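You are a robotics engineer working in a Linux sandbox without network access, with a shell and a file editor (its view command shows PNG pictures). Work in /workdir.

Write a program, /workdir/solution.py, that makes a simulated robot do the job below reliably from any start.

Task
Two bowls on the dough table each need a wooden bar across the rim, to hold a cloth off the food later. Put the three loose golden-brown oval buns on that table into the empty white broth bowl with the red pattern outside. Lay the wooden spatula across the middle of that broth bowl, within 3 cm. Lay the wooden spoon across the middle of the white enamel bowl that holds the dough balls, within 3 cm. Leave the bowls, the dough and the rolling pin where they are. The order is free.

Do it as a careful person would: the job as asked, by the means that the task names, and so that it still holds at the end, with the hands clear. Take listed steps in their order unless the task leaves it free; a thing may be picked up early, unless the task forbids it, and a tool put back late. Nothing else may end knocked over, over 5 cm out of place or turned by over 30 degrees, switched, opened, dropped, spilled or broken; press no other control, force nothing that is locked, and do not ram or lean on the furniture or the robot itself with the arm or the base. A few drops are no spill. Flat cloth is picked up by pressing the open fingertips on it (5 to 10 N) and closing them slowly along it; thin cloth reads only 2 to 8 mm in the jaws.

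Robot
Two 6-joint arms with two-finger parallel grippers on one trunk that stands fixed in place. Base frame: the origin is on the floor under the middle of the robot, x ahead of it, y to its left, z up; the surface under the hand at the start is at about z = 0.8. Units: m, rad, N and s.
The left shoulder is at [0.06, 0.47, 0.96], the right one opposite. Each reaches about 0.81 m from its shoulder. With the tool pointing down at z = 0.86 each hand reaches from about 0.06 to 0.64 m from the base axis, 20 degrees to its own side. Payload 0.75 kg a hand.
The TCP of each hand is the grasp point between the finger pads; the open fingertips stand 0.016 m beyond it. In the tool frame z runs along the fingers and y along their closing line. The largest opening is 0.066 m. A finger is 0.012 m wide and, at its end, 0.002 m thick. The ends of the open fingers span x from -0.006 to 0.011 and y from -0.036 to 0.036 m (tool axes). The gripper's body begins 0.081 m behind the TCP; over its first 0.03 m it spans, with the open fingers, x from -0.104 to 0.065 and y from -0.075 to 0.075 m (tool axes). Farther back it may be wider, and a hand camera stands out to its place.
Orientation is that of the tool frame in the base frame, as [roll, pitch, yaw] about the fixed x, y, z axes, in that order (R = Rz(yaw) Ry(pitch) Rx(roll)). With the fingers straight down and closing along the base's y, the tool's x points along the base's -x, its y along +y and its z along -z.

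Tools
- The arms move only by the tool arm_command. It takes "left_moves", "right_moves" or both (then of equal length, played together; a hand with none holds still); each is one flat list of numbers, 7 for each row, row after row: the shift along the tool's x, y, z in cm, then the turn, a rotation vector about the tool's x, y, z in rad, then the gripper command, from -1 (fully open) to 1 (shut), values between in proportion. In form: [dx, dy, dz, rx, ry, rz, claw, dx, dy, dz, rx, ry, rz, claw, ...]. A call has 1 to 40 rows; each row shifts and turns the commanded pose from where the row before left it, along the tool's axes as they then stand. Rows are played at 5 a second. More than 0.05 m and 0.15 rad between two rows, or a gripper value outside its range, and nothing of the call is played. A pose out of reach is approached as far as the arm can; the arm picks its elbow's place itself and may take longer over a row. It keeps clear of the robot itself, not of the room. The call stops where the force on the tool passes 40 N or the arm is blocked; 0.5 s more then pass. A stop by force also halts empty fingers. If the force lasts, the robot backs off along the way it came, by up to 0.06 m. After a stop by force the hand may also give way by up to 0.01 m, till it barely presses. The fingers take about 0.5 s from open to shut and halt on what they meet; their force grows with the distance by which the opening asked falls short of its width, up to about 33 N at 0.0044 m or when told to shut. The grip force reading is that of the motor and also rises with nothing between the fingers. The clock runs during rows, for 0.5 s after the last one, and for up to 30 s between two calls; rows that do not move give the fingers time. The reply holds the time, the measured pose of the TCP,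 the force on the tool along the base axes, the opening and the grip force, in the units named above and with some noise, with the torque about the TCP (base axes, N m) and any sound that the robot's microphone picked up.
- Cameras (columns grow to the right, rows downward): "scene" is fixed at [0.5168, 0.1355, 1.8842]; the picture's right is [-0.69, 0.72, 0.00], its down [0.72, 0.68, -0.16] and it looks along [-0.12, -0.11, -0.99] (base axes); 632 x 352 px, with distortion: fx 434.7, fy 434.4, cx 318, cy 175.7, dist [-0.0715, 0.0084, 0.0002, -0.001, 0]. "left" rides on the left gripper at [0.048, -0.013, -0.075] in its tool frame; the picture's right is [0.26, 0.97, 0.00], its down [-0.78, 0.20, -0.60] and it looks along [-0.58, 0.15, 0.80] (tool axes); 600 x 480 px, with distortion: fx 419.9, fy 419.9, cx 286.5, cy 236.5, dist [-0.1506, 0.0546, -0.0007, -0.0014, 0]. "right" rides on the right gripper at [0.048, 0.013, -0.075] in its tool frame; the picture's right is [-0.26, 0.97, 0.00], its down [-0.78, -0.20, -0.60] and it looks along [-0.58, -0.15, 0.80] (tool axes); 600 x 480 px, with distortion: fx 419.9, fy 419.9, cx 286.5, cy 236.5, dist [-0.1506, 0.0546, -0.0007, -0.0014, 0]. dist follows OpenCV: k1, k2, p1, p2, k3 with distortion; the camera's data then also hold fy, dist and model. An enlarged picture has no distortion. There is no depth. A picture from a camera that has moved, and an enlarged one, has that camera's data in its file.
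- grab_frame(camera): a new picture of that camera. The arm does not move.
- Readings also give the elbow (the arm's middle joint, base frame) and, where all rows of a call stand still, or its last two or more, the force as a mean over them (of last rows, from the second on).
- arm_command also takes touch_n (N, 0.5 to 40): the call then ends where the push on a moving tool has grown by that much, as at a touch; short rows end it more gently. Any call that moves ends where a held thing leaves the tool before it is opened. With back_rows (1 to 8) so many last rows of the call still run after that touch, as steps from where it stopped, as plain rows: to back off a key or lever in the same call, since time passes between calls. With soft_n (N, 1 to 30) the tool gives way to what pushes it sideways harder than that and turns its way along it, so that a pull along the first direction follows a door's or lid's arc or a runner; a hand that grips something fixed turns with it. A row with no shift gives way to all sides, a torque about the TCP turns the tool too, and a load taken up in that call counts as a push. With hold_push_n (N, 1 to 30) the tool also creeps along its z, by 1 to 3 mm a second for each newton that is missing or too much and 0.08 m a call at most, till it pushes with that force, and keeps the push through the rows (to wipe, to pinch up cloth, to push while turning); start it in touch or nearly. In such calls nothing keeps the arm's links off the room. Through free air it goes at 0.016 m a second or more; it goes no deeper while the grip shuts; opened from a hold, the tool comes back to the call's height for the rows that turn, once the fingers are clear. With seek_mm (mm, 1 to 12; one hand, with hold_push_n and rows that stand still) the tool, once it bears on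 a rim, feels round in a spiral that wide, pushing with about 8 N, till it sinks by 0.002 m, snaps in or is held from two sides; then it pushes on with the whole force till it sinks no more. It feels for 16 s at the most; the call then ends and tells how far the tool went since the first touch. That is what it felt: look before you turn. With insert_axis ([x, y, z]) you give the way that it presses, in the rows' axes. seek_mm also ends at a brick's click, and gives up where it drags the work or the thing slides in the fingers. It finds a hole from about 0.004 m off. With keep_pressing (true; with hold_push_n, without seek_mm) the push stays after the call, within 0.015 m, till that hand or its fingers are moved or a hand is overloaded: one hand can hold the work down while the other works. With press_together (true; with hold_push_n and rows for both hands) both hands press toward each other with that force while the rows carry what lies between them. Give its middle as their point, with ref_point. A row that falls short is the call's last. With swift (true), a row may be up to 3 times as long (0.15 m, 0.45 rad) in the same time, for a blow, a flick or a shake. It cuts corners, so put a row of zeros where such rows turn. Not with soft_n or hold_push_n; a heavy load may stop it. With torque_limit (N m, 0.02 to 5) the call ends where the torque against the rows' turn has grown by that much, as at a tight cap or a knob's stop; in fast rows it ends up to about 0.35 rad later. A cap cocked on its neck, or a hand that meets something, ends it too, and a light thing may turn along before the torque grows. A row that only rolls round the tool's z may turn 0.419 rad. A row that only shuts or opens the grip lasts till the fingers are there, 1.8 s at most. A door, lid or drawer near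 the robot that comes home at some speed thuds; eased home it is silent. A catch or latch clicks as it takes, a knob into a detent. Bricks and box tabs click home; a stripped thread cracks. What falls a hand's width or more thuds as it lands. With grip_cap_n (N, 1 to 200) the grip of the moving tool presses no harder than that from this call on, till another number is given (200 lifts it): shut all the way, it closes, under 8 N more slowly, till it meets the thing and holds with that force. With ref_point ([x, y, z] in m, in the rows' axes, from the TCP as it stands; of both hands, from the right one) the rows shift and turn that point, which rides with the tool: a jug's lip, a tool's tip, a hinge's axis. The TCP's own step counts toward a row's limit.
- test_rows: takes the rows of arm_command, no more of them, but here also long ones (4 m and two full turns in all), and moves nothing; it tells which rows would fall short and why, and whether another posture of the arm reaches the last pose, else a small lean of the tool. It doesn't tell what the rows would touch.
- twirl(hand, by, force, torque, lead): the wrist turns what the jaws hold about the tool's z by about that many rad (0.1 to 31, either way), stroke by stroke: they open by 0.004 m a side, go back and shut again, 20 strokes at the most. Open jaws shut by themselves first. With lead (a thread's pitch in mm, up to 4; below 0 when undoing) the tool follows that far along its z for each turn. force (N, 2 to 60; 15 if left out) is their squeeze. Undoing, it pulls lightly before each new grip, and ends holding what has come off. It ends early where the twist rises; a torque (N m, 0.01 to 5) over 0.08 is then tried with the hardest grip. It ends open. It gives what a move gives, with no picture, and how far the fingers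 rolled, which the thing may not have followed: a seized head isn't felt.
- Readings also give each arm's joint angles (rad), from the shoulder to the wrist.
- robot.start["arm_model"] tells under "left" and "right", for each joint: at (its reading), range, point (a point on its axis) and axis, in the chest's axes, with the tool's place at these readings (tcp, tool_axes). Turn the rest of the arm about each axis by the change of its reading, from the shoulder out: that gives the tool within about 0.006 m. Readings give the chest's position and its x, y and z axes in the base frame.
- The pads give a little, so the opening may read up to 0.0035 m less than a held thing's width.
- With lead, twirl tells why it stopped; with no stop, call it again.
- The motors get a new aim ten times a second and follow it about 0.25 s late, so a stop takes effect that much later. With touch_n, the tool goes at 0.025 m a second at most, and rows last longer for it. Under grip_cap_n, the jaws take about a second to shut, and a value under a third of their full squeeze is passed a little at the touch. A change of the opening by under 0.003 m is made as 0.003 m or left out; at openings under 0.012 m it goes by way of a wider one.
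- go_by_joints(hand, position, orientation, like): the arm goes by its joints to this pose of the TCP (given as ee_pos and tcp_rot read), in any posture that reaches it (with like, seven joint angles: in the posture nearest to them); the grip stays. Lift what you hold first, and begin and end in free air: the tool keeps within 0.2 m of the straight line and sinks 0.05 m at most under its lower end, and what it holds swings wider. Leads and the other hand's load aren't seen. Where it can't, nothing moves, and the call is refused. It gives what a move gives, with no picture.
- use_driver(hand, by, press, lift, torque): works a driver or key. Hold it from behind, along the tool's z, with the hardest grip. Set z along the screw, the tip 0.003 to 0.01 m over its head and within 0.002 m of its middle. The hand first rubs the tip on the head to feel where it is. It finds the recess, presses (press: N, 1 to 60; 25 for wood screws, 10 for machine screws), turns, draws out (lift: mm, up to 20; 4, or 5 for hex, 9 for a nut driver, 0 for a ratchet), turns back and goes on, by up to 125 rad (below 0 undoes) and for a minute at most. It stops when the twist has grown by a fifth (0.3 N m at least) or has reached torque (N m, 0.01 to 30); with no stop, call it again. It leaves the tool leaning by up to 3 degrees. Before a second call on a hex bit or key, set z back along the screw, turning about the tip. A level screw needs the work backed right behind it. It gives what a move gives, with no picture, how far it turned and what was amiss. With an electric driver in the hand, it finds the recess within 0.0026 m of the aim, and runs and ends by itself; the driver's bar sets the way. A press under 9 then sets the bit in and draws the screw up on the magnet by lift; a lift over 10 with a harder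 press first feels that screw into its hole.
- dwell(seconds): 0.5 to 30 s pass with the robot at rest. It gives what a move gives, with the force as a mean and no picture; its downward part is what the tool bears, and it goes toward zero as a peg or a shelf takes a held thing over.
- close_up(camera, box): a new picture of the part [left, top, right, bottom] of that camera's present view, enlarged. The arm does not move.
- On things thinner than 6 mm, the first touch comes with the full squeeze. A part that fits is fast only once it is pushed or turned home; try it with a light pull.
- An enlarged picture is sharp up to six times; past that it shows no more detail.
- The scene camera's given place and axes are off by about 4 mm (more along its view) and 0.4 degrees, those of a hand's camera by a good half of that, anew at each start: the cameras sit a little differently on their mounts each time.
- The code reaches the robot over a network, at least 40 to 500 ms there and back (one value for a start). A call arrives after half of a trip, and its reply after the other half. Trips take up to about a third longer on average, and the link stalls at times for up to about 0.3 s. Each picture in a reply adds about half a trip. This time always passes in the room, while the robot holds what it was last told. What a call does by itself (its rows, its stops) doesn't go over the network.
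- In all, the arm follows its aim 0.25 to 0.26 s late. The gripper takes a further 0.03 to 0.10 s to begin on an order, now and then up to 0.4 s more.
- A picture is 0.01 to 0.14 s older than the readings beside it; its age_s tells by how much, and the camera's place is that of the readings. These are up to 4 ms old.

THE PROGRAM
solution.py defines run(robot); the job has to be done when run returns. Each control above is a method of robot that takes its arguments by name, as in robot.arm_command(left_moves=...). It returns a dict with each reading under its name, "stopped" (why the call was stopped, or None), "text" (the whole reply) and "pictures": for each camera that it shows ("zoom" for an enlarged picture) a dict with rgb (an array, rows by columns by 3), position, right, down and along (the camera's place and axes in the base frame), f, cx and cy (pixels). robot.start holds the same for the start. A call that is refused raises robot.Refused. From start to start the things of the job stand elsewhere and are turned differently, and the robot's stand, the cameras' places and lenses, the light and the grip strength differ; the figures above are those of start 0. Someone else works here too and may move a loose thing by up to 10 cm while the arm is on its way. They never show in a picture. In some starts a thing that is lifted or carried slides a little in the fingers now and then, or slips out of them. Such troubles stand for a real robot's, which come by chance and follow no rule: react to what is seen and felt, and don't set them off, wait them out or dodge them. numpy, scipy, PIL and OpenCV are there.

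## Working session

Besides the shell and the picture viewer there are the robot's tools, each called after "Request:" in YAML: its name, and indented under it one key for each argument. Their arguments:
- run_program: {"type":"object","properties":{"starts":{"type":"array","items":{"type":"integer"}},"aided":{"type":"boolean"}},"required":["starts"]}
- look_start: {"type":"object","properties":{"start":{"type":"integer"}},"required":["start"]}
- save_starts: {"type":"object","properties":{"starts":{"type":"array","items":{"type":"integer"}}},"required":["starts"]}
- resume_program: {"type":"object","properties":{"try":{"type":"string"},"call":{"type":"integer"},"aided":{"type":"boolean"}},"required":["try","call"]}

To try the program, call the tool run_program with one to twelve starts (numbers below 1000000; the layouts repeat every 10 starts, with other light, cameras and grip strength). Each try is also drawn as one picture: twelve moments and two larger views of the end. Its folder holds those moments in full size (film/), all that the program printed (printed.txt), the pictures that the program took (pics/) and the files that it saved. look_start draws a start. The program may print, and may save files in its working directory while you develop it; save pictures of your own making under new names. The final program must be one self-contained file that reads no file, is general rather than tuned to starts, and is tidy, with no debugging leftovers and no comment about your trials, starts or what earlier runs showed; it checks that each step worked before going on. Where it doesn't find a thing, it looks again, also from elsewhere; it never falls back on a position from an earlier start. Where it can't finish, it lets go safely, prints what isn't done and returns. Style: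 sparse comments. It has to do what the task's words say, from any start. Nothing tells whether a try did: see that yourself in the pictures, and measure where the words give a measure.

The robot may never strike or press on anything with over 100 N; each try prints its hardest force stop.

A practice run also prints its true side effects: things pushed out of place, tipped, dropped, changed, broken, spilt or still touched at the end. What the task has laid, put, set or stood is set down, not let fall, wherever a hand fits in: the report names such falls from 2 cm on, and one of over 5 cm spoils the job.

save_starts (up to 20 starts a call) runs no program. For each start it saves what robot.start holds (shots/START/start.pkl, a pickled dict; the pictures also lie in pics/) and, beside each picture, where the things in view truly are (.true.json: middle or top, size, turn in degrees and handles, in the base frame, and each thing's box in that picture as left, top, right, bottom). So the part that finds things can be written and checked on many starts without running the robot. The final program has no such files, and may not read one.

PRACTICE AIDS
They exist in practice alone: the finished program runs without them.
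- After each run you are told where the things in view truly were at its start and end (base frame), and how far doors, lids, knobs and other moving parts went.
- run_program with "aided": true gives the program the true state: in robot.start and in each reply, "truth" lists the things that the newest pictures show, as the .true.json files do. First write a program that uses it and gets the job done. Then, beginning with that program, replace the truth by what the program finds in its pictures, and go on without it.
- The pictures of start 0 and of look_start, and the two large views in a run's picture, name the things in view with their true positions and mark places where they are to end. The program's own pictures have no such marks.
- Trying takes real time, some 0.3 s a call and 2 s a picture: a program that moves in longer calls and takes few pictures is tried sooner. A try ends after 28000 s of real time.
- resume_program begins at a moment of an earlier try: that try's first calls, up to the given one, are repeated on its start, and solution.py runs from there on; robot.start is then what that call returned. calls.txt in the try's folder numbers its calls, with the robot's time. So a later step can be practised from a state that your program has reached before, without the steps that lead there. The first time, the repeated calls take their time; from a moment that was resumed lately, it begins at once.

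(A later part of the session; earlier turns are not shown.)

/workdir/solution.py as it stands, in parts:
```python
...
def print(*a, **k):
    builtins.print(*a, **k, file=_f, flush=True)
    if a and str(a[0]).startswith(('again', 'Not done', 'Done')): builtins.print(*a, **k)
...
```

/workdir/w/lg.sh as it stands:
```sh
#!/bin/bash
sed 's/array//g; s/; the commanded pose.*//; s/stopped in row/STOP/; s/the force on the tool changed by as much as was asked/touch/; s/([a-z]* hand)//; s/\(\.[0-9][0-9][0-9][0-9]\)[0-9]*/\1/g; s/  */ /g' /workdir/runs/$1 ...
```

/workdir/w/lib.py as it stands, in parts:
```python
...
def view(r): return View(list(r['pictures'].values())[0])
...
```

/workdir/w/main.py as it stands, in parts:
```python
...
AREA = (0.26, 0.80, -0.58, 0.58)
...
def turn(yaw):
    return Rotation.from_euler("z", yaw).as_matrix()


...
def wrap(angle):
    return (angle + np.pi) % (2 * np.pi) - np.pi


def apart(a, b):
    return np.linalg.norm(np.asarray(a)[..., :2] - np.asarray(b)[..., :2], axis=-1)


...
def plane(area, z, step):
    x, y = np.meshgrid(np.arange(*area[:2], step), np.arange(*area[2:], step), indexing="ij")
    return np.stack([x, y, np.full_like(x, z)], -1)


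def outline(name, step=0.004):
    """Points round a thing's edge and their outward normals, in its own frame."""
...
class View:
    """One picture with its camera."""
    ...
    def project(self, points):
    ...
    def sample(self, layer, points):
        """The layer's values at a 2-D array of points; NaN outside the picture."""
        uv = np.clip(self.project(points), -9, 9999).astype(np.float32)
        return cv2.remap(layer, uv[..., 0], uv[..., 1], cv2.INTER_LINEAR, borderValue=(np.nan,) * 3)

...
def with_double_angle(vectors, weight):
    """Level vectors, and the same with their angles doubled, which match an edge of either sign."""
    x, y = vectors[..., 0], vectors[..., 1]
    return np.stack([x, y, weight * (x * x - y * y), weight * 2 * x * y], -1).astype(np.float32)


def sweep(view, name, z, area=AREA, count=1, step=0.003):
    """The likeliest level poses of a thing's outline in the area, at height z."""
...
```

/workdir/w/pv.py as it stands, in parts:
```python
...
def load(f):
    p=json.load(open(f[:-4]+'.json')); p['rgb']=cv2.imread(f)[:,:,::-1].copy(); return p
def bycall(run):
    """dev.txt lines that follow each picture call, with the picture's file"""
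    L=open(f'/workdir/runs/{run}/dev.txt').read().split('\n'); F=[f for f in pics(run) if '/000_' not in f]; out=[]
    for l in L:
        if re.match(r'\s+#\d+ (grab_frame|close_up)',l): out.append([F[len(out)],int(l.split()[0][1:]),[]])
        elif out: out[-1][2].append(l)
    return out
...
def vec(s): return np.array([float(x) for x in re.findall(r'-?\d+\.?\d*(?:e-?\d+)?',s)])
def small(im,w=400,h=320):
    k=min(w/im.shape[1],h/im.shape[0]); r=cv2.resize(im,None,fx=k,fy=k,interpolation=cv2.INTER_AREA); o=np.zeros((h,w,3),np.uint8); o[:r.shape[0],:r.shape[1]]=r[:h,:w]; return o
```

```bash
cd /workdir/w; ./lg.sh 008_start27 260 | sed -n '/#130 /,$p' | head -70
```

```text
 #130 t=145.2 l n=1 d=3 [0.5345 0.234 0.8669] F [4.8, -2.1, 6.0] w 0.0432 3.7 
 #131 t=145.9 l n=1 d=3 [0.5331 0.2346 0.8615] F [3.7, -2.4, 5.5] w 0.0432 2.9 
 #132 t=146.7 l n=1 d=3 [0.5339 0.2346 0.859 ] F [-6.9, 3.1, 5.8] w 0.0432 3.3 
 #133 t=147.5 l n=1 d=3 [0.5345 0.2343 0.8585] F [-1.8, 2.2, 7.3] w 0.0432 2.8 
 #134 t=148.3 l n=1 d=2 [0.5346 0.2344 0.858 ] F [3.7, -0.2, 5.6] w 0.0432 3.0 
lowered None [ 0.0053 -0.0013 0.0047]
 TRUTH baursak [0.552, 0.203, 0.822] -51.0 tilt 0 [0.808, 0.837]
 TRUTH broth bowl [0.539, 0.21, 0.836] 179.0 tilt 0 [0.8, 0.873]
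 TRUTH baursak [0.531, 0.233, 0.85] -152.0 tilt 28 [0.824, 0.877]
 TRUTH baursak [0.513, 0.22, 0.826] -178.0 tilt 36 [0.798, 0.854]
 #136 t=150.2 l n=3 d=0 [0.5347 0.2345 0.8578] F [-1.3, 0.1, -0.5] w 0.053 0.0 
 #137 t=152.2 l n=7 d=100 [0.5326 0.2348 0.9302] F [-1.4, 1.4, -8.6] w 0.053 0.0 
 #138 t=153.0 l n=1 d=8 [0.5352 0.2337 0.9427] F [25.0, -12.3, 2.6] w 0.053 0.0 
 #139 t=156.6 l n=15 d=434 [0.1173 0.311 1.0621] F [3.7, -8.1, 5.3] w 0.066 0.0 
 TRUTH baursak [0.552, 0.198, 0.822] -42.0 tilt 0 [0.808, 0.837]
 TRUTH baursak [0.545, 0.235, 0.833] -121.0 tilt 83 [0.803, 0.862]
bowl broth bowl [0.5447 0.207 0.873 ] 0.8969
bowl enamel bowl [ 0.5847 -0.012 0.87 ] 0.9617
buns
filling 2.8889
bowl broth bowl [0.5447 0.207 0.873 ] 0.8966
bowl enamel bowl [ 0.5847 -0.012 0.87 ] 0.9609
buns
find spatula [0.6643 0.2744 0.806 4.6857] 0.6675 {'spatula': (([0.6653, 0.2623, 4.7079]), 0.71), 'spoon': (([0.667 , 0.2676, 4.7324]), 0.69)}
again: the spatula is out of reach
bowl broth bowl [0.5447 0.207 0.873 ] 0.8972
bowl enamel bowl [ 0.5847 -0.012 0.87 ] 0.9615
buns
find spatula [0.6644 0.3121 0.806 1.5789] 0.6794 {'spatula': (([0.665 , 0.3281, 1.5833]), 0.7), 'spoon': (([0.6664, 0.3278, 1.5522]), 0.69)}
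find spatula [ 0.4513 -0.2143 0.806 3.1327] 0.5285 {'spatula': (([ 0.4594, -0.2097, 3.1371]), 0.84), 'spoon': (([ 0.4507, -0.2123, 3.1416]), 0.97)}
find spatula [0.5026 0.1325 0.879 2.8406] 0.4594 {'spatula': (([0.5043, 0.1323, 2.8562]), 0.53), 'spoon': (([0.5169, 0.129 , 2.805 ]), 0.53)}
find spatula [0.487 0.5097 0.806 3.1549] 0.4073 {'spatula': (([0.4847, 0.51 , 3.1438]), 0.57), 'spoon': (([0.484 , 0.5083, 3.166 ]), 0.56)}
find spatula [0.6218 0.0372 0.876 1.3771] 0.3202 {'spatula': (([0.6207, 0.0282, 1.3926]), 0.38), 'spoon': (([0.6169, 0.0293, 1.4149]), 0.34)}
again: the spatula is not in sight
bowl broth bowl [0.5447 0.207 0.873 ] 0.8966
bowl enamel bowl [ 0.5847 -0.012 0.87 ] 0.9609
buns
find spatula [0.6647 0.26 0.806 4.7013] 0.6748 {'spatula': (([0.6654, 0.2623, 4.7102]), 0.72), 'spoon': (([0.6661, 0.2679, 4.7279]), 0.7)}
again: the spatula is out of reach
bowl broth bowl [0.5447 0.207 0.873 ] 0.8969
bowl enamel bowl [ 0.5847 -0.012 0.87 ] 0.9607
buns
find spatula [0.6648 0.3121 0.806 1.5811] 0.6789 {'spatula': (([0.6649, 0.3281, 1.5833]), 0.7), 'spoon': (([0.6667, 0.3282, 1.5544]), 0.69)}
again: the spatula is out of reach
bowl broth bowl [0.5447 0.207 0.873 ] 0.8975
bowl enamel bowl [ 0.5847 -0.012 0.87 ] 0.9607
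buns
find spatula [0.6643 0.2744 0.806 4.6857] 0.6658 {'spatula': (([0.6656, 0.261 , 4.7102]), 0.71), 'spoon': (([0.6669, 0.2679, 4.7324]), 0.7)}
again: the spatula is out of reach
bowl broth bowl [0.5447 0.207 0.873 ] 0.8977
bowl enamel bowl [ 0.5847 -0.012 0.87 ] 0.9610
buns
find spatula [0.6648 0.3121 0.806 1.5811] 0.6823 {'spatula': (([0.6649, 0.3275, 1.5811]), 0.7), 'spoon': (([0.6664, 0.3282, 1.5544]), 0.69)}
again: the spatula is out of reach
bowl broth bowl [0.5447 0.207 0.873 ] 0.8966
bowl enamel bowl [ 0.5847 -0.012 0.87 ] 0.9614
buns
find spoon [0.6657 0.332 0.806 1.5597] 0.6880 {'spatula': (([0.6657, 0.334 , 1.5686]), 0.69), 'spoon': (([0.666, 0.329, 1.553]), 0.71)}
again: the spoon is out of reach
bowl broth bowl [0.5447 0.207 0.873 ] 0.8976
bowl enamel bowl [ 0.5847 -0.012 0.87 ] 0.9618
buns
find spoon [0.6657 0.332 0.806 1.5575] 0.6846 {'spatula': (([0.6647, 0.33 , 1.5864]), 0.69), 'spoon': (([0.666 , 0.331 , 1.5508]), 0.71)}
again: the spoon is out of reach
bowl broth bowl [0.5447 0.207 0.873 ] 0.8972
bowl enamel bowl [ 0.5847 -0.012 0.87 ] 0.9615
buns
find spoon [0.6657 0.3327 0.806 1.5575] 0.6838 {'spatula': (([0.6642, 0.332 , 1.5886]), 0.69), 'spoon': (([0.6663, 0.3323, 1.553 ]), 0.7)}
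find spoon [0.6663 0.2693 0.806 4.7191] 0.6674 {'spatula': (([0.6654, 0.262 , 4.7079]), 0.71), 'spoon': (([0.6667, 0.2687, 4.7324]), 0.7)}
find spoon [ 0.4486 -0.2147 0.806 3.1349] 0.6544 {'spatula': (([ 0.459 , -0.2094, 3.1349]), 0.84), 'spoon': (([ 0.4507, -0.2124, 3.1394]), 0.97)}
```

```bash
cd /workdir/w; ./lg.sh 008_start21 260 | sed -n '/#12[0-9] /,$p' | grep -v "^ #" | head -60; echo; ./lg.sh 008_start23 260 | sed -n '/#17[0-9] /,$p' | head -40
```

```text
lowered None [ 0.0036 -0.0024 -0.003 ]
 TRUTH baursak [0.539, 0.219, 0.823] 173.0 tilt 4 [0.806, 0.839]
 TRUTH baursak [0.502, 0.205, 0.837] 62.0 tilt 11 [0.817, 0.857]
 TRUTH baursak [0.502, 0.245, 0.829] -42.0 tilt 14 [0.807, 0.85]
 TRUTH baursak [0.54, 0.22, 0.823] 173.0 tilt 7 [0.806, 0.841]
 TRUTH baursak [0.499, 0.208, 0.826] 42.0 tilt 28 [0.798, 0.853]
 TRUTH baursak [0.507, 0.247, 0.826] -44.0 tilt 34 [0.798, 0.854]
bowl broth bowl [0.5167 0.2157 0.873 ] 0.7982
bowl enamel bowl [ 0.5777 -0.0677 0.87 ] 0.9209
buns
filling 3.2513
bowl broth bowl [0.5167 0.2157 0.873 ] 0.7968
bowl enamel bowl [ 0.5777 -0.0677 0.87 ] 0.9218
buns
find spatula [0.433 0.4067 0.806 3.1349] 0.6157 {'spatula': (([0.4347, 0.41 , 3.1438]), 0.93), 'spoon': (([0.4297, 0.4127, 3.1238]), 0.78)}
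bar plan [0. 0.]
sight handle [0.4067 0.4037 0.806 ] 0.0105 0.5487 guess [0.4067 0.4099 0.806 ] offset [0.0006 0.0109 0. ]
 TRUTH wooden spatula [0.46, 0.506, 0.806] 173.0 tilt 6 [0.797, 0.815]
sight handle [0.4063 0.3782 0.806 ] 0.007 0.1044 guess [0.4067 0.4037 0.806 ] offset [0.0006 0.0109 0. ]
again: the handle is not where it was
 TRUTH wooden spatula [0.46, 0.505, 0.806] 173.0 tilt 0 [0.8, 0.811]
bowl broth bowl [0.5167 0.2157 0.873 ] 0.7939
bowl enamel bowl [ 0.5777 -0.0677 0.87 ] 0.9211
buns
find spatula [0.4532 0.4992 0.806 3.0218] 0.6156 {'spatula': (([0.4555, 0.4989, 3.0196]), 0.92), 'spoon': (([0.4511, 0.5035, 3.0085]), 0.8)}
bar plan [ 0. -5.]
sight handle [0.4271 0.4974 0.806 ] 0.011 0.5668 guess [0.4278 0.5023 0.806 ] offset [0.0006 0.0109 0. ]
sight handle [0.4272 0.4979 0.806 ] 0.011 0.7250 guess [0.4271 0.4974 0.806 ] offset [0.0006 0.0109 0. ]
lowered True [ 0.0003 -0.0003 -0.0005]
 TRUTH wooden spatula [0.455, 0.504, 0.923] 173.0 tilt 10 [0.911, 0.936]
 TRUTH wooden spatula [0.529, 0.22, 0.905] 176.0 tilt 10 [0.889, 0.921]
bowl check [0.5187 0.2153 0.873 ] 0.5010 old [0.5167 0.2157 0.873 ] 0.5010
lowered True [ 0.0023 -0.0003 -0.0026]
 TRUTH wooden spatula [0.531, 0.22, 0.877] 175.0 tilt 10 [0.863, 0.891]
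bowl broth bowl [0.5173 0.2153 0.873 ] 0.7331
bowl enamel bowl [ 0.5777 -0.0677 0.87 ] 0.9205
buns
find spatula [0.5021 0.2165 0.806 3.0677] 0.7858 {'spatula': (([0.5018, 0.2168, 3.0654]), 0.93), 'spoon': (([0.4999, 0.2173, 3.0654]), 0.79)}
bar plan [ 5. -5.]
sight handle [0.4757 0.2013 0.806 ] 0.0155 0.1318 guess [0.4739 0.219 0.806 ] offset [0.0006 0.0109 0. ]
again: the handle is not where it was
bowl broth bowl [0.5173 0.2153 0.873 ] 0.7341
bowl enamel bowl [ 0.5777 -0.0677 0.87 ] 0.9215
buns
find spatula [0.5024 0.2164 0.806 3.0699] 0.7880 {'spatula': (([0.5018, 0.2172, 3.0677]), 0.93), 'spoon': (([0.4998, 0.2173, 3.0654]), 0.79)}
bar plan [ 5. -5.]
sight handle [0.473 0.204 0.806] 0.0175 0.1312 guess [0.4739 0.2192 0.806 ] offset [0.0006 0.0109 0. ]
again: the handle is not where it was
bowl broth bowl [0.5173 0.2153 0.873 ] 0.7320
bowl enamel bowl [ 0.5777 -0.0677 0.87 ] 0.9213
buns
find spatula [0.5024 0.2165 0.806 3.0699] 0.7883 {'spatula': (([0.5018, 0.2172, 3.0677]), 0.93), 'spoon': (([0.5005, 0.2182, 3.0565]), 0.79)}
bar plan [ 5. -5.]
sight handle [0.4727 0.1976 0.806 ] 0.0175 0.1431 guess [0.4739 0.2193 0.806 ] offset [0.0006 0.0109 0. ]
again: the handle is not where it was
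bowl broth bowl [0.5173 0.2153 0.873 ] 0.7385
bowl enamel bowl [ 0.5777 -0.0677 0.87 ] 0.9208
buns
find spatula [0.5021 0.2165 0.806 3.0699] 0.7871 {'spatula': (([0.5018, 0.2172, 3.0654]), 0.93), 'spoon': (([0.5002, 0.2183, 3.0565]), 0.79)}
bar plan [ 5. -5.]

 #170 t=211.7 l n=1 d=7 [0.5092 0.2183 0.9136] F [5.3, -2.2, 5.9] w 0.0097 32.2 
 TRUTH wooden spatula [0.538, 0.211, 0.904] 174.0 tilt 8 [0.889, 0.92]
bowl check [0.5377 0.2003 0.873 ] 0.4699 old [0.538 0.2017 0.873 ] 0.4699
 #173 t=213.3 l n=2 d=12 [0.5086 0.2193 0.9019] F [4.5, -2.9, 5.3] w 0.0097 32.3 
 #174 t=214.2 l n=1 d=3 [0.5087 0.2191 0.8989] F [4.6, -2.7, 5.7] w 0.0097 31.6 
 #175 t=215.1 l n=1 d=3 [0.509 0.2191 0.8959] F [4.8, -3.7, 5.7] w 0.0097 32.1 
 #176 t=216.0 l n=1 d=3 [0.5091 0.2192 0.8932] F [5.0, -2.9, 5.9] w 0.0097 31.7 
 #177 t=216.8 l n=1 d=3 [0.5095 0.2188 0.8902] F [4.5, -1.9, 5.8] w 0.0097 31.4 
 #178 t=217.7 l n=1 d=3 [0.5089 0.2194 0.8873] F [6.2, -3.9, 6.4] w 0.0097 31.4 
 #179 t=218.6 l n=1 d=3 [0.5093 0.2193 0.8871] F [6.7, -3.5, 10.0] w 0.0097 31.7 
 #180 t=219.6 l n=1 d=3 [0.51 0.2191 0.8869] F [5.6, -4.0, 12.9] w 0.0097 31.7 
 #181 t=220.5 l n=1 d=4 [0.5104 0.2189 0.8868] F [-2.8, 1.0, 6.8] w 0.0097 32.4 
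lowered True [ 0.0013 -0.0003 -0.0028]
 TRUTH wooden spatula [0.539, 0.211, 0.877] 174.0 tilt 9 [0.864, 0.89]
 #183 t=222.3 l n=3 d=0 [0.5097 0.2189 0.8845] F [-1.1, 1.1, 2.0] w 0.0374 0.0 
 #184 t=224.3 l n=7 d=100 [0.5079 0.2206 0.959 ] F [-2.1, 1.9, -9.5] w 0.0374 0.1 
 #185 t=227.8 l n=14 d=403 [0.1183 0.3162 1.0645] F [4.0, -8.8, 6.1] w 0.0655 0.0 
bowl broth bowl [0.538 0.2013 0.873 ] 0.8146
bowl enamel bowl [ 0.5817 -0.0187 0.87 ] 0.9058
buns
find spatula [0.5435 0.1992 0.879 3.0329] 0.7429 {'spatula': (([0.5453, 0.2 , 3.044 ]), 0.93), 'spoon': (([0.5376, 0.1999, 3.0507]), 0.8)}
bowl broth bowl [0.538 0.2013 0.873 ] 0.8135
bowl enamel bowl [ 0.5817 -0.0187 0.87 ] 0.9055
buns
find spoon [0.5363 0.1998 0.879 3.0485] 0.7151 {'spatula': (([0.5456, 0.1999, 3.044 ]), 0.93), 'spoon': (([0.537 , 0.2 , 3.0485]), 0.79)}
find spoon [ 0.4493 -0.288 0.806 3.1505] 0.6814 {'spatula': (([ 0.459 , -0.287 , 3.1371]), 0.81), 'spoon': (([ 0.4513, -0.2877, 3.1483]), 0.97)}
bar plan [37.5 25. ]
 #191 t=239.5 r n=13 d=232 [ 0.3322 -0.2671 0.9428] F [-1.5, 1.4, 6.7] w 0.0449 0.1 
 #192 t=241.5 r n=6 d=80 [ 0.3645 -0.2702 0.8696] F [0.0, 2.4, 6.8] w 0.0449 0.0 
sight handle [ 0.4218 -0.3206 0.806 ] 0.0125 0.3492 guess [ 0.4233 -0.2878 0.806 ] offset [-0.011 0.0184 0. ]
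again: the handle is not where it was
 #194 t=243.6 r n=5 d=105 [ 0.3381 -0.2892 0.958 ] F [3.4, 0.3, -9.5] w 0.0449 0.1 
 #195 t=246.8 r n=13 d=234 [ 0.1196 -0.2824 1.0609] F [0.2, -1.5, -8.0] w 0.0659 0.0 
bowl broth bowl [0.538 0.2013 0.873 ] 0.8145
bowl enamel bowl [ 0.5817 -0.019 0.87 ] 0.9055
buns
find spoon [0.5363 0.2001 0.879 3.0462] 0.7119 {'spatula': (([0.546 , 0.1998, 3.0396]), 0.93), 'spoon': (([0.5373, 0.1997, 3.0529]), 0.79)}
find spoon [ 0.4493 -0.288 0.806 3.1505] 0.6766 {'spatula': (([ 0.4543, -0.2866, 3.1327]), 0.82), 'spoon': (([ 0.4513, -0.288 , 3.1505]), 0.97)}
bar plan [37.5 25. ]
 #199 t=254.6 r n=13 d=239 [ 0.3303 -0.2669 0.9461] F [-2.3, 0.6, 6.4] w 0.0449 0.1 
```

```bash
cd /workdir/w; cat > t12.py <<'E'
from pv import *
B=bycall('008_start27')
for f,n,L in B:
    if 139<n<146: print(f,n)
ims=[load(f)['rgb'] for f,n,L in B if n in (143,)]
im=cv2.resize(load([f for f,n,L in B if n==140][0])['rgb'],None,fx=2,fy=2)
cv2.imwrite('/tmp/a.png',im[:,:,::-1])
B=bycall('008_start23')
f=[f for f,n,L in B if n==193][0]; print(f)
cv2.imwrite('/tmp/b.png',load(f)['rgb'][:,:,::-1])
E
python3 t12.py; grep -n "TRUTH wooden" ../runs/008_start27/dev.txt | head -4;  grep -n "TRUTH wooden spoon" ../runs/008_start23/dev.txt | head -4; grep "sight" ../runs/008_start23/dev.txt | cut -c1-200
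```

```text
/workdir/runs/008_start27/pics/162_scene.png 140
/workdir/runs/008_start27/pics/163_zoom.png 141
/workdir/runs/008_start27/pics/164_scene.png 142
/workdir/runs/008_start27/pics/165_zoom.png 143
/workdir/runs/008_start27/pics/166_scene.png 144
/workdir/runs/008_start27/pics/167_zoom.png 145
/workdir/runs/008_start23/pics/222_right.png
8:      TRUTH wooden spoon [0.445, -0.211, 0.808] -180.0 tilt 0 [0.8, 0.816]
10:      TRUTH wooden spatula [0.435, 0.413, 0.806] -180.0 tilt 0 [0.8, 0.811]
300:      TRUTH wooden spoon [0.358, -0.213, 0.928] -179.0 tilt 1 [0.919, 0.938]
304:      TRUTH wooden spoon [0.578, 0.002, 0.899] -143.0 tilt 3 [0.888, 0.911]
8:      TRUTH wooden spoon [0.45, -0.283, 0.808] 180.0 tilt 0 [0.8, 0.816]
sight bun [0.3818 0.2671 0.8144] 1.0049866307200832 147.73299478272764 guess [0.3969 0.2505 0.8145] offset [0. 0. 0.]
sight bun [0.3848 0.2688 0.8133] 0.9871083620940919 146.56034415073552 guess [0.3818 0.2671 0.8145] offset [0. 0. 0.]
sight bun [0.4063 0.1264 0.8138] 0.9977099781189362 -144.8548638658985 guess [0.4089 0.1286 0.8145] offset [-0.0122  0.0183  0.    ]
sight bun [0.4096 0.1272 0.8132] 0.9869346971235458 -144.35696411719283 guess [0.4063 0.1264 0.8145] offset [-0.0122  0.0183  0.    ]
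sight bun [0.36   0.024  0.8101] 0.9505666849598572 -174.43155345610805 guess [0.3605 0.0214 0.8145] offset [-0.0118  0.0176  0.    ]
sight bun [0.363  0.0236 0.8106] 0.9411646070011466 -173.7784857919575 guess [0.36   0.024  0.8145] offset [-0.0118  0.0176  0.    ]
sight handle [0.4657 0.4344 0.806 ] 0.011 0.54672134 guess [0.4655 0.4429 0.806 ] offset [-0.011   0.0184  0.    ]
sight handle [0.4656 0.4369 0.806 ] 0.011 0.69968516 guess [0.4657 0.4344 0.806 ] offset [-0.011   0.0184  0.    ]
sight handle [0.452  0.4409 0.806 ] 0.011 0.5717878 guess [0.4523 0.4494 0.806 ] offset [-0.011   0.0184  0.    ]
sight handle [0.4521 0.4436 0.806 ] 0.0105 0.6977526 guess [0.452  0.4409 0.806 ] offset [-0.011   0.0184  0.    ]
sight handle [ 0.4218 -0.3206  0.806 ] 0.0125 0.34921208 guess [ 0.4233 -0.2878  0.806 ] offset [-0.011   0.0184  0.    ]
sight handle [ 0.4219 -0.3202  0.806 ] 0.012 0.34959278 guess [ 0.4233 -0.2882  0.806 ] offset [-0.011   0.0184  0.    ]
sight handle [ 0.4222 -0.3207  0.806 ] 0.012 0.35324034 guess [ 0.4237 -0.2882  0.806 ] offset [-0.011   0.0184  0.    ]
sight handle [ 0.4222 -0.3206  0.806 ] 0.012 0.34942713 guess [ 0.4237 -0.2882  0.806 ] offset [-0.011   0.0184  0.    ]
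sight handle [ 0.4218 -0.3208  0.806 ] 0.012 0.35336524 guess [ 0.4233 -0.2878  0.806 ] offset [-0.011   0.0184  0.    ]
sight handle [ 0.4219 -0.3205  0.806 ] 0.0125 0.35138094 guess [ 0.4233 -0.2882  0.806 ] offset [-0.011   0.0184  0.    ]
```

View /tmp/a.png

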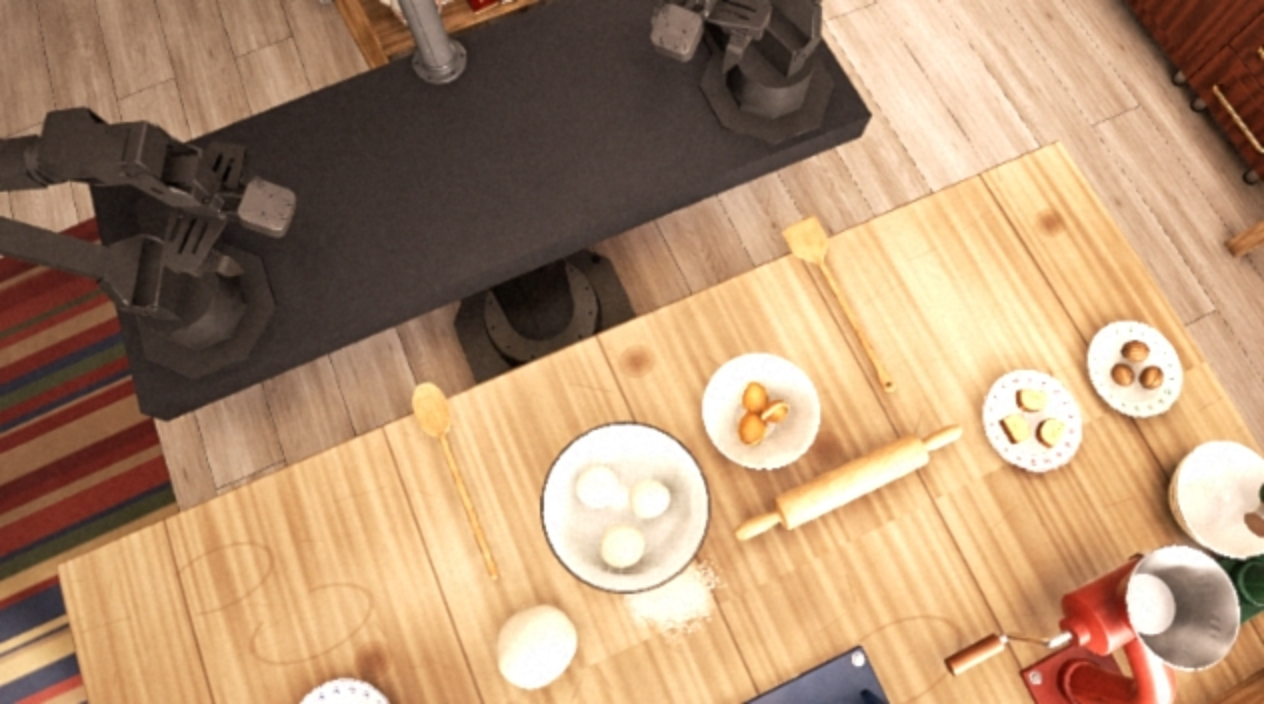

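View /tmp/b.png

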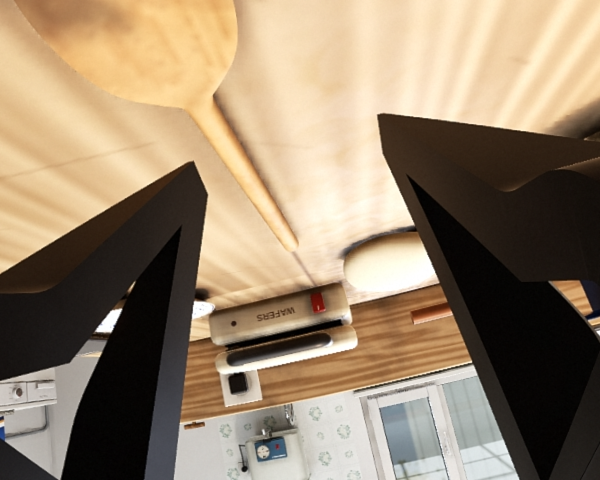

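```bash
cd /workdir/w; cat t11.py | head -60; cat ds.py | head -70; ls ../shots | tr '\n' ' '
```

```text
from ds import *
import pickle,warnings,time; warnings.simplefilter('ignore')
runs=['005_start0','005_start1','005_start2','007_start1','007_start2','007_start9']
R=[]
for tag,f,g in bunset(runs):
    v=M.View(load(f)); C=M.bun_caps(v,M.around(g,0.08),0.0005); c=min(C,key=lambda c:M.apart(c[0],g)); R.append(c[1])
print('hand sizes',np.round(R,2))
out=[]
for s in range(20):
    st=pickle.load(open(f'../shots/{s}/start.pkl','rb')); v=M.View(st['pictures']['scene'])
    T=json.load(open(glob.glob(f'../shots/{s}/pics/*scene.true.json')[0])); T=T if isinstance(T,list) else T.get('things',T)
    B=[t for t in T if t['name']=='baursak']
    for pose,size in M.bun_caps(v):
        t=min(B,key=lambda t:M.apart(t['centre'],pose))
        if M.apart(t['centre'],pose)>0.03: print('false',s,pose[:2],size)
        else: out.append((size,np.degrees(M.wrap(2*(pose[5]-np.radians(t['yaw'])))/2)))
out=np.array(out); print(len(out),np.sort(out[:,0])[[0,1,2,3,5,10,25,-2,-1]],np.sort(np.abs(out[:,1]))[::-1][:10])
R=[]
for t,f,g in handleset(runs):
    m,w,c=M.handle_near(M.View(load(f)),np.r_[g[:2],0.806],np.pi); R.append((round((m-g)[1]*1000),round(w*1000,1),round(c,2)))
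print(R)
for k,L in logs('../runs/004_*'):
    v=M.View(list(L['scene']['pictures'].values())[0]); T={t['name']:t for t in L['scene']['truth']}; o=''
    for n in('spatula','spoon'):
        P=M.sweep(v,n,0.806,count=4)
        r=[i for i,q in enumerate(P) if M.apart(q,T['wooden '+n]['centre'])<0.03 and abs(M.wrap(q[5]-np.pi))<0.1]; o+=str(r[0]) if r else '-'
    print(k,o,end=' ')
for run in runs:
    f=[f for f in pics(run) if 'scene' in f][-1]; v=M.View(load(f))
    for n,b in M.BOWL_OF.items():
        c=M.sweep(v,b,M.RIM[b][1])[0]; q=M.sweep(v,n,0.878,M.around(c,0.07))[0]; print(run[2:],n,(q-c)[[0,1,5]],end='; ')
    print()
for run in runs[3:]:
    for f,n,L in bycall(run):
        if any(l.startswith('filling') for l in L):
            v=M.View(load(f)); c=M.sweep(v,M.BROTH,0.873)[0]; print(round(M.Filling(v,c[:3]).cover,2),end=' ')
from pv import *
from lib import logs
import pickle
def truth_before(run):
    """for each picture: file, lines, dict of the newest truths (list per name)"""
    out=[]
    for f,n,L in bycall(run): out.append((f,n,L))
    return out
def bunset(runs):
    D=[]
    for run in runs:
        for f,n,L in bycall(run):
            for l in L:
                if l.startswith('sight bun'):
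                    x=vec(l); off=x[8:11] if len(x)>8 else np.zeros(3)
                    D.append((run+f'#{n}',f,x[5:8]+off))
    return D
def handleset(runs):
    D=[]
    for run in runs:
        for f,n,L in bycall(run):
            for l in L:
                if l.startswith('sight handle'):
                    x=vec(l.split('guess')[1]); off=x[3:6] if len(x)>3 else np.zeros(3)
                    D.append((run+f'#{n}',f,x[:3]+off))
    return D
0 1 10 11 12 13 14 15 16 17 18 19 2 3 4 5 6 7 8 9 
```

Request:
save_starts:
  starts: [100,101,102,103,104,105,106,107,108,109,110,111,112,113,114,115,116,117,118,119]

```text
shots/100: start.pkl, pics/000_scene.true.json, pics/000_right.true.json, pics/000_left.true.json
shots/101: start.pkl, pics/000_scene.true.json, pics/000_right.true.json, pics/000_left.true.json
shots/102: start.pkl, pics/000_scene.true.json, pics/000_right.true.json, pics/000_left.true.json
shots/103: start.pkl, pics/000_scene.true.json, pics/000_right.true.json, pics/000_left.true.json
shots/104: start.pkl, pics/000_scene.true.json, pics/000_right.true.json, pics/000_left.true.json
shots/105: start.pkl, pics/000_scene.true.json, pics/000_right.true.json, pics/000_left.true.json
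shots/106: start.pkl, pics/000_scene.true.json, pics/000_right.true.json, pics/000_left.true.json
shots/107: start.pkl, pics/000_scene.true.json, pics/000_right.true.json, pics/000_left.true.json
shots/108: start.pkl, pics/000_scene.true.json, pics/000_right.true.json, pics/000_left.true.json
shots/109: start.pkl, pics/000_scene.true.json, pics/000_right.true.json, pics/000_left.true.json
shots/110: start.pkl, pics/000_scene.true.json, pics/000_right.true.json, pics/000_left.true.json
shots/111: start.pkl, pics/000_scene.true.json, pics/000_right.true.json, pics/000_left.true.json
shots/112: start.pkl, pics/000_scene.true.json, pics/000_right.true.json, pics/000_left.true.json
shots/113: start.pkl, pics/000_scene.true.json, pics/000_right.true.json, pics/000_left.true.json
shots/114: start.pkl, pics/000_scene.true.json, pics/000_right.true.json, pics/000_left.true.json
shots/115: start.pkl, pics/000_scene.true.json, pics/000_right.true.json, pics/000_left.true.json
shots/116: start.pkl, pics/000_scene.true.json, pics/000_right.true.json, pics/000_left.true.json
shots/117: start.pkl, pics/000_scene.true.json, pics/000_right.true.json, pics/000_left.true.json
shots/118: start.pkl, pics/000_scene.true.json, pics/000_right.true.json, pics/000_left.true.json
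shots/119: start.pkl, pics/000_scene.true.json, pics/000_right.true.json, pics/000_left.true.json
```

```bash
cd /workdir/w; ls ../runs/008_start27/ ../runs/008_start27/pics | head -24; cat > scn.py <<'E'
"""scene pictures with parked arms, with the truth at that time"""
from pv import *
import pickle
def scenes(runs, want='bowl broth'):
    D=[]
    for run in runs:
        T={}
        for f,n,L in bycall(run):
            for l in L:
                m=re.match(r'\s+TRUTH (wooden \w+|\w+ bowl) \[(.*?)\] (\S+) tilt (\S+)',l)
                if m: T[m[1].replace('wooden ','')]=np.r_[vec(m[2]),0,0,np.radians(float(m[3])) if m[3]!='None' else 0]
            if 'scene' in f and any(l.startswith(want) for l in L): D.append((f'{run}#{n}',f,dict(T)))
    return D
def shots(R):
    D=[]
    for s in R:
        f=f'/workdir/shots/{s}/pics/000_scene.png'
        T=json.load(open(f[:-4]+'.true.json')); T=T if isinstance(T,list) else T.get('things',T)
        D.append((f'shot{s}',f,{t['name'].replace('wooden ','')+(str(i) if t['name']=='baursak' else ''):np.r_[t['centre'],0,0,np.radians(t.get('yaw') or 0)] for i,t in enumerate(T) if 'centre' in t}))
    return D
RUNS8=[f'008_start{k}' for k in (20,21,23,24,25,26,27,28)]
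E
cat > t13.py <<'E'
from scn import *
import warnings,time; warnings.simplefilter('ignore')
from multiprocessing import Pool
def one(d):
    tag,f,T=d; v=M.View(load(f)); o=tag+' '
    for n in('spatula','spoon'):
        if n not in T: o+='?'; continue
        if T[n][2]>0.83: o+='^'; continue
        P=M.sweep(v,n,0.806,count=8)
        r=[i for i,q in enumerate(P) if M.apart(q,T[n])<0.035 and abs(M.wrap(q[5]-T[n][5]))<0.1]; o+=str(r[0]) if r else '-'
    return o
D=shots(list(range(20))+list(range(100,120)))
for r in RUNS8: D+=scenes([r])[1:4]
with Pool(8) as p: print(*p.map(one,D),sep='; ')
E
nproc; time python3 t13.py
```

```text
../runs/008_start27/:
calls.txt
dev.txt
film
film.png
pics
printed.txt
solution.py

../runs/008_start27/pics:
000_left.json
000_left.png
000_right.json
000_right.png
000_scene.json
000_scene.png
004_scene.json
004_scene.png
005_zoom.json
005_zoom.png
006_zoom.json
006_zoom.png
009_left.json
009_left.png
2
shot0 00; shot1 01; shot2 00; shot3 00; shot4 01; shot5 20; shot6 30; shot7 10; shot8 01; shot9 00; shot10 -1; shot11 01; shot12 10; shot13 00; shot14 10; shot15 21; shot16 10; shot17 00; shot18 00; shot19 00; shot100 10; shot101 00; shot102 50; shot103 10; shot104 10; shot105 00; shot106 00; shot107 40; shot108 10; shot109 00; shot110 00; shot111 00; shot112 00; shot113 00; shot114 00; shot115 10; shot116 10; shot117 10; shot118 01; shot119 01; 008_start20#45 00; 008_start20#85 00; 008_start20#125 00; 008_start21#47 00; 008_start21#87 00; 008_start21#128 00; 008_start23#49 00; 008_start23#88 00; 008_start23#129 00; 008_start24#46 00; 008_start24#87 00; 008_start24#126 00; 008_start25#47 00; 008_start25#87 00; 008_start25#126 00; 008_start26#47 00; 008_start26#87 00; 008_start26#127 00; 008_start27#47 31; 008_start27#87 51; 008_start27#105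 41; 008_start28#49 00; 008_start28#87 00; 008_start28#129 00
real	2m39.818s
user	5m15.220s
sys	0m1.160s
```

```bash
cd /workdir/w; cat > t14.py <<'E'
from scn import *
import warnings,time; warnings.simplefilter('ignore')
from multiprocessing import Pool
from main import *
cv2.setNumThreads(1)
def field(view,grid,var):
    def g(layer,soft):
        flat=cv2.GaussianBlur(view.sample(layer,grid),(5,5),0.8)
        fall=-np.nan_to_num(np.stack(np.gradient(flat),-1))
        return fall/(np.linalg.norm(fall,axis=-1,keepdims=True)+soft)
    r,gr,b=cv2.split(view.rgb)
    if var==0: return with_double_angle(g(view.wood,3),0.8)
    if var==1: return with_double_angle(g(view.yellow,0.02),0.8)
    if var==2: return with_double_angle(g(gr-b,2),0.8)
    if var==3: return with_double_angle(g(gr-b,4),0.8)
    if var==4: return with_double_angle(g(gr-b,2),0.5)
    if var==5: return with_double_angle(g(gr-b,2),0.0)
    if var==6: return with_double_angle(g(view.yellow,0.02),0.4)
W={0:.8,1:.8,2:.8,3:.8,4:.5,5:0.,6:.4}
def sw(view,name,var,T,z=0.806,step=0.003):
    points,normals=outline(name); margin=int(np.abs(points).max()/step)+4
    grid=plane(np.add(AREA,np.array([-1,1,-1,1])*margin*step),z,step); fall=field(view,grid,var)
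    inner=grid[margin:-margin,margin:-margin]; tr=0; fa=0; fw=None
    for yaw in np.radians([0,87.5,90,92.5,177.5,180,182.5,267.5,270,272.5]):
        cells=np.round(points@turn(yaw).T/step).astype(int)[:,:2]; low=cells.min(0)
        st=np.zeros((*(cells.max(0)+1-low),4),np.float32); np.add.at(st,tuple((cells-low).T),with_double_angle(normals@turn(yaw).T,W[var]))
        sc=cv2.matchTemplate(fall,st,cv2.TM_CCORR)[margin+low[0]:,margin+low[1]:][:inner.shape[0],:inner.shape[1]]
        near=apart(inner,T[name])<0.035
        other=np.min([apart(inner,T[k]) for k in ('spoon','spatula') if k in T],0)>0.08
        if abs(yaw-np.pi)<0.1: tr=max(tr,sc[near].max())
        fa=max(fa,sc[other].max())
    return tr/fa
def one(d):
    tag,f,T=d; v=View(load(f))
    return [[sw(v,n,var,T) if n in T and T[n][2]<0.83 else np.nan for n in('spatula','spoon')] for var in W]
D=[]
for r in RUNS8: D+=scenes([r])[1:2]
D+=shots([5,6,7,10,15,16,100,102,103,107,108,117,1,4,118])
with Pool(2) as p: R=np.array(p.map(one,D))
np.set_printoptions(precision=2,linewidth=200)
for k in W: print(k,R[:,k,0],'\n ',R[:,k,1], np.nanmean(R[:,k]).round(3))
E
time python3 t14.py
```

```text
0 [1.43 1.63 1.46 1.43 1.31 1.47 0.84 1.55 0.92 0.98 1.24 0.8  0.99 1.11 1.04 0.9  1.23 0.81 1.13 1.25 1.53 1.23 1.33] 
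  [1.45 1.54 1.49 1.45 1.31 1.64 0.94 1.51 1.06 1.12 1.33 0.95 0.99 1.57 1.37 1.56 1.34 1.24 1.18 1.41 1.07 1.07 1.18] 1.247
1 [1.44 1.53 1.41 1.38 1.12 1.5  1.17 1.6  1.01 0.97 1.23 1.24 1.42 1.08 1.11 0.94 1.3  0.88 1.3  1.18 1.45 1.21 1.38] 
  [1.41 1.5  1.27 1.28 1.23 1.61 1.15 1.37 1.18 1.   1.34 1.36 1.62 1.55 1.39 1.52 1.23 1.34 1.21 1.47 1.17 0.86 1.22] 1.285
2 [1.42 1.47 1.42 1.41 1.48 1.48 1.33 1.69 1.   1.   1.33 0.9  1.21 1.04 1.01 0.83 1.17 0.83 1.51 1.28 1.51 1.23 1.44] 
  [1.49 1.52 1.48 1.48 1.58 1.58 1.33 1.54 1.28 1.18 1.52 1.42 1.4  1.55 1.43 1.53 1.43 1.28 1.48 1.44 1.2  1.22 1.5 ] 1.344
3 [1.39 1.47 1.43 1.46 1.48 1.5  1.33 1.68 0.99 0.99 1.3  0.85 1.16 1.03 1.06 0.78 1.17 0.82 1.53 1.31 1.56 1.22 1.49] 
  [1.5  1.55 1.58 1.47 1.62 1.66 1.32 1.57 1.32 1.17 1.55 1.42 1.47 1.6  1.47 1.52 1.51 1.25 1.5  1.49 1.2  1.22 1.54] 1.359
4 [1.39 1.45 1.4  1.37 1.47 1.44 1.28 1.63 0.97 0.96 1.31 0.88 1.17 1.04 1.   0.85 1.17 0.79 1.46 1.26 1.47 1.2  1.41] 
  [1.45 1.48 1.44 1.43 1.53 1.52 1.3  1.53 1.23 1.14 1.47 1.37 1.34 1.5  1.4  1.54 1.39 1.27 1.47 1.4  1.2  1.19 1.45] 1.313
5 [1.37 1.42 1.37 1.34 1.45 1.4  1.25 1.57 0.96 0.93 1.29 0.86 1.14 1.04 0.98 0.87 1.15 0.78 1.41 1.24 1.43 1.18 1.37] 
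  [1.4  1.45 1.41 1.39 1.48 1.47 1.27 1.51 1.19 1.11 1.43 1.33 1.29 1.46 1.37 1.55 1.36 1.26 1.44 1.37 1.2  1.16 1.41] 1.284
6 [1.42 1.47 1.36 1.32 1.08 1.45 1.14 1.53 0.98 0.95 1.21 1.21 1.32 1.05 1.08 0.88 1.28 0.83 1.25 1.19 1.4  1.17 1.33] 
  [1.38 1.45 1.26 1.24 1.2  1.57 1.14 1.34 1.12 1.   1.32 1.32 1.48 1.46 1.35 1.47 1.24 1.28 1.18 1.44 1.14 0.87 1.18] 1.247
real	0m38.087s
user	1m10.959s
sys	0m1.797s
```

```bash
cd /workdir/w; cat > t15.py <<'E'
from scn import *
ims=[]
for run in ('008_start20','008_start27','008_start26'):
    B=bycall(run); idx=[i for i,(f,n,L) in enumerate(B) if any(l.startswith('bar plan') for l in L)]
    for i in idx:
        print(run,[l for l in B[i][2] if l.startswith('bar plan')])
        H=[f for f,n,L in B[i+1:i+9] if 'left' in f or 'right' in f][:4]
        ims+=[small(load(f)['rgb'],360,288) for f in H]
ims=ims[:16]
cv2.imwrite('/tmp/a.png',np.vstack([np.hstack(ims[k:k+4]) for k in range(0,len(ims),4)])[:,:,::-1])
E
python3 t15.py; grep -h "bar plan" ../runs/008_*/dev.txt | uniq | tr '\n' ' '
```

```text
008_start20 ['bar plan [0. 0.]']
008_start20 ['bar plan [20. 10.]']
008_start27 ['bar plan [37.5 35. ]']
008_start26 ['bar plan [5. 0.]']
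008_start26 ['bar plan [12.5  5. ]']
bar plan [0. 0.] bar plan [20. 10.] bar plan [0. 0.] bar plan [ 0. -5.] bar plan [ 5. -5.] bar plan [27.5 20. ] bar plan [0. 0.] bar plan [ 0. -5.] bar plan [37.5 25. ] bar plan [17.5 -5. ] bar plan [25.  5.] bar plan [0. 0.] bar plan [25. 10.] bar plan [5. 0.] bar plan [12.5  5. ] bar plan [37.5 35. ] bar plan [0. 0.] bar plan [37.5 25. ] 
```

View /tmp/a.png

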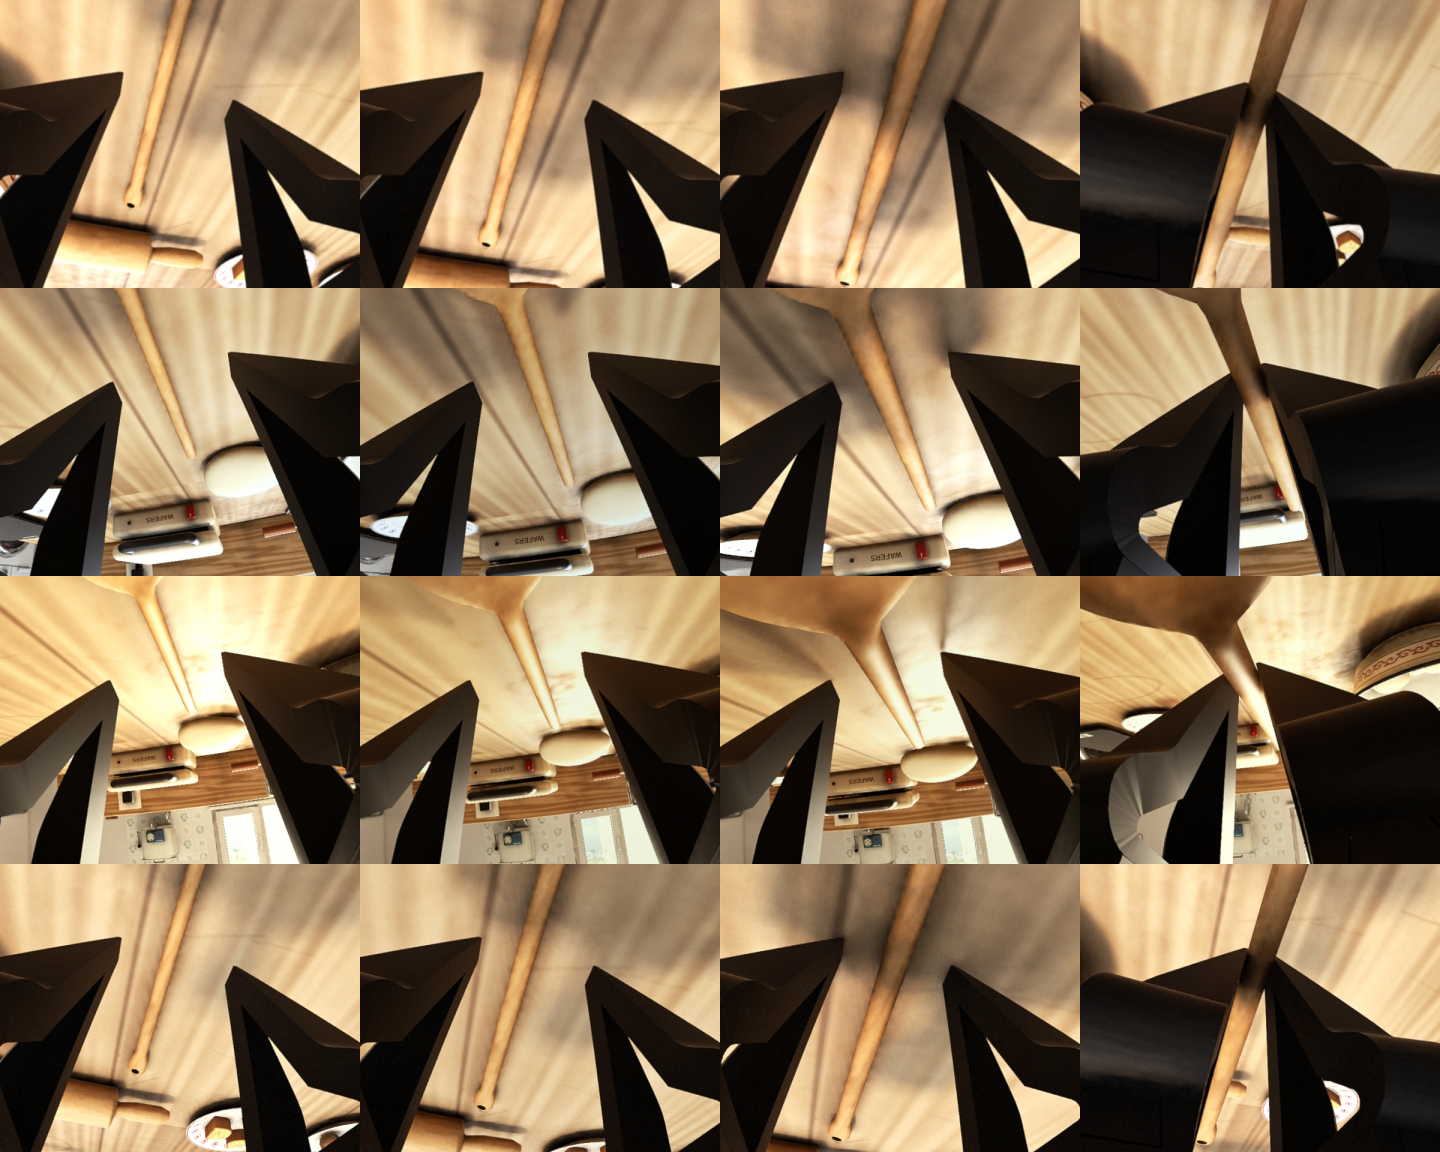

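```bash
cd /workdir/w; cat > t15.py <<'E'
from scn import *
ims=[]
for run in RUNS8:
    B=bycall(run); idx=[i for i,(f,n,L) in enumerate(B) if any(l.startswith('bowl check') for l in L)]
    for i in idx[3:]:
        p=load(B[i][0]); v=M.View(p); c=vec([l for l in B[i][2] if l.startswith('bowl check')][0])[:3]
        u=v.project(c).astype(int); im=np.pad(p['rgb'],((100,100),(100,100),(0,0)))[u[1]+100-90:u[1]+100+90,u[0]+100-90:u[0]+100+90]
        ims.append(cv2.resize(im,(300,300),interpolation=cv2.INTER_CUBIC))
ims=(ims+[ims[0]*0]*5)[:15]
cv2.imwrite('/tmp/a.png',np.vstack([np.hstack(ims[k:k+5]) for k in range(0,len(ims),5)])[:,:,::-1])
E
python3 t15.py
```

```text
(no output)
```

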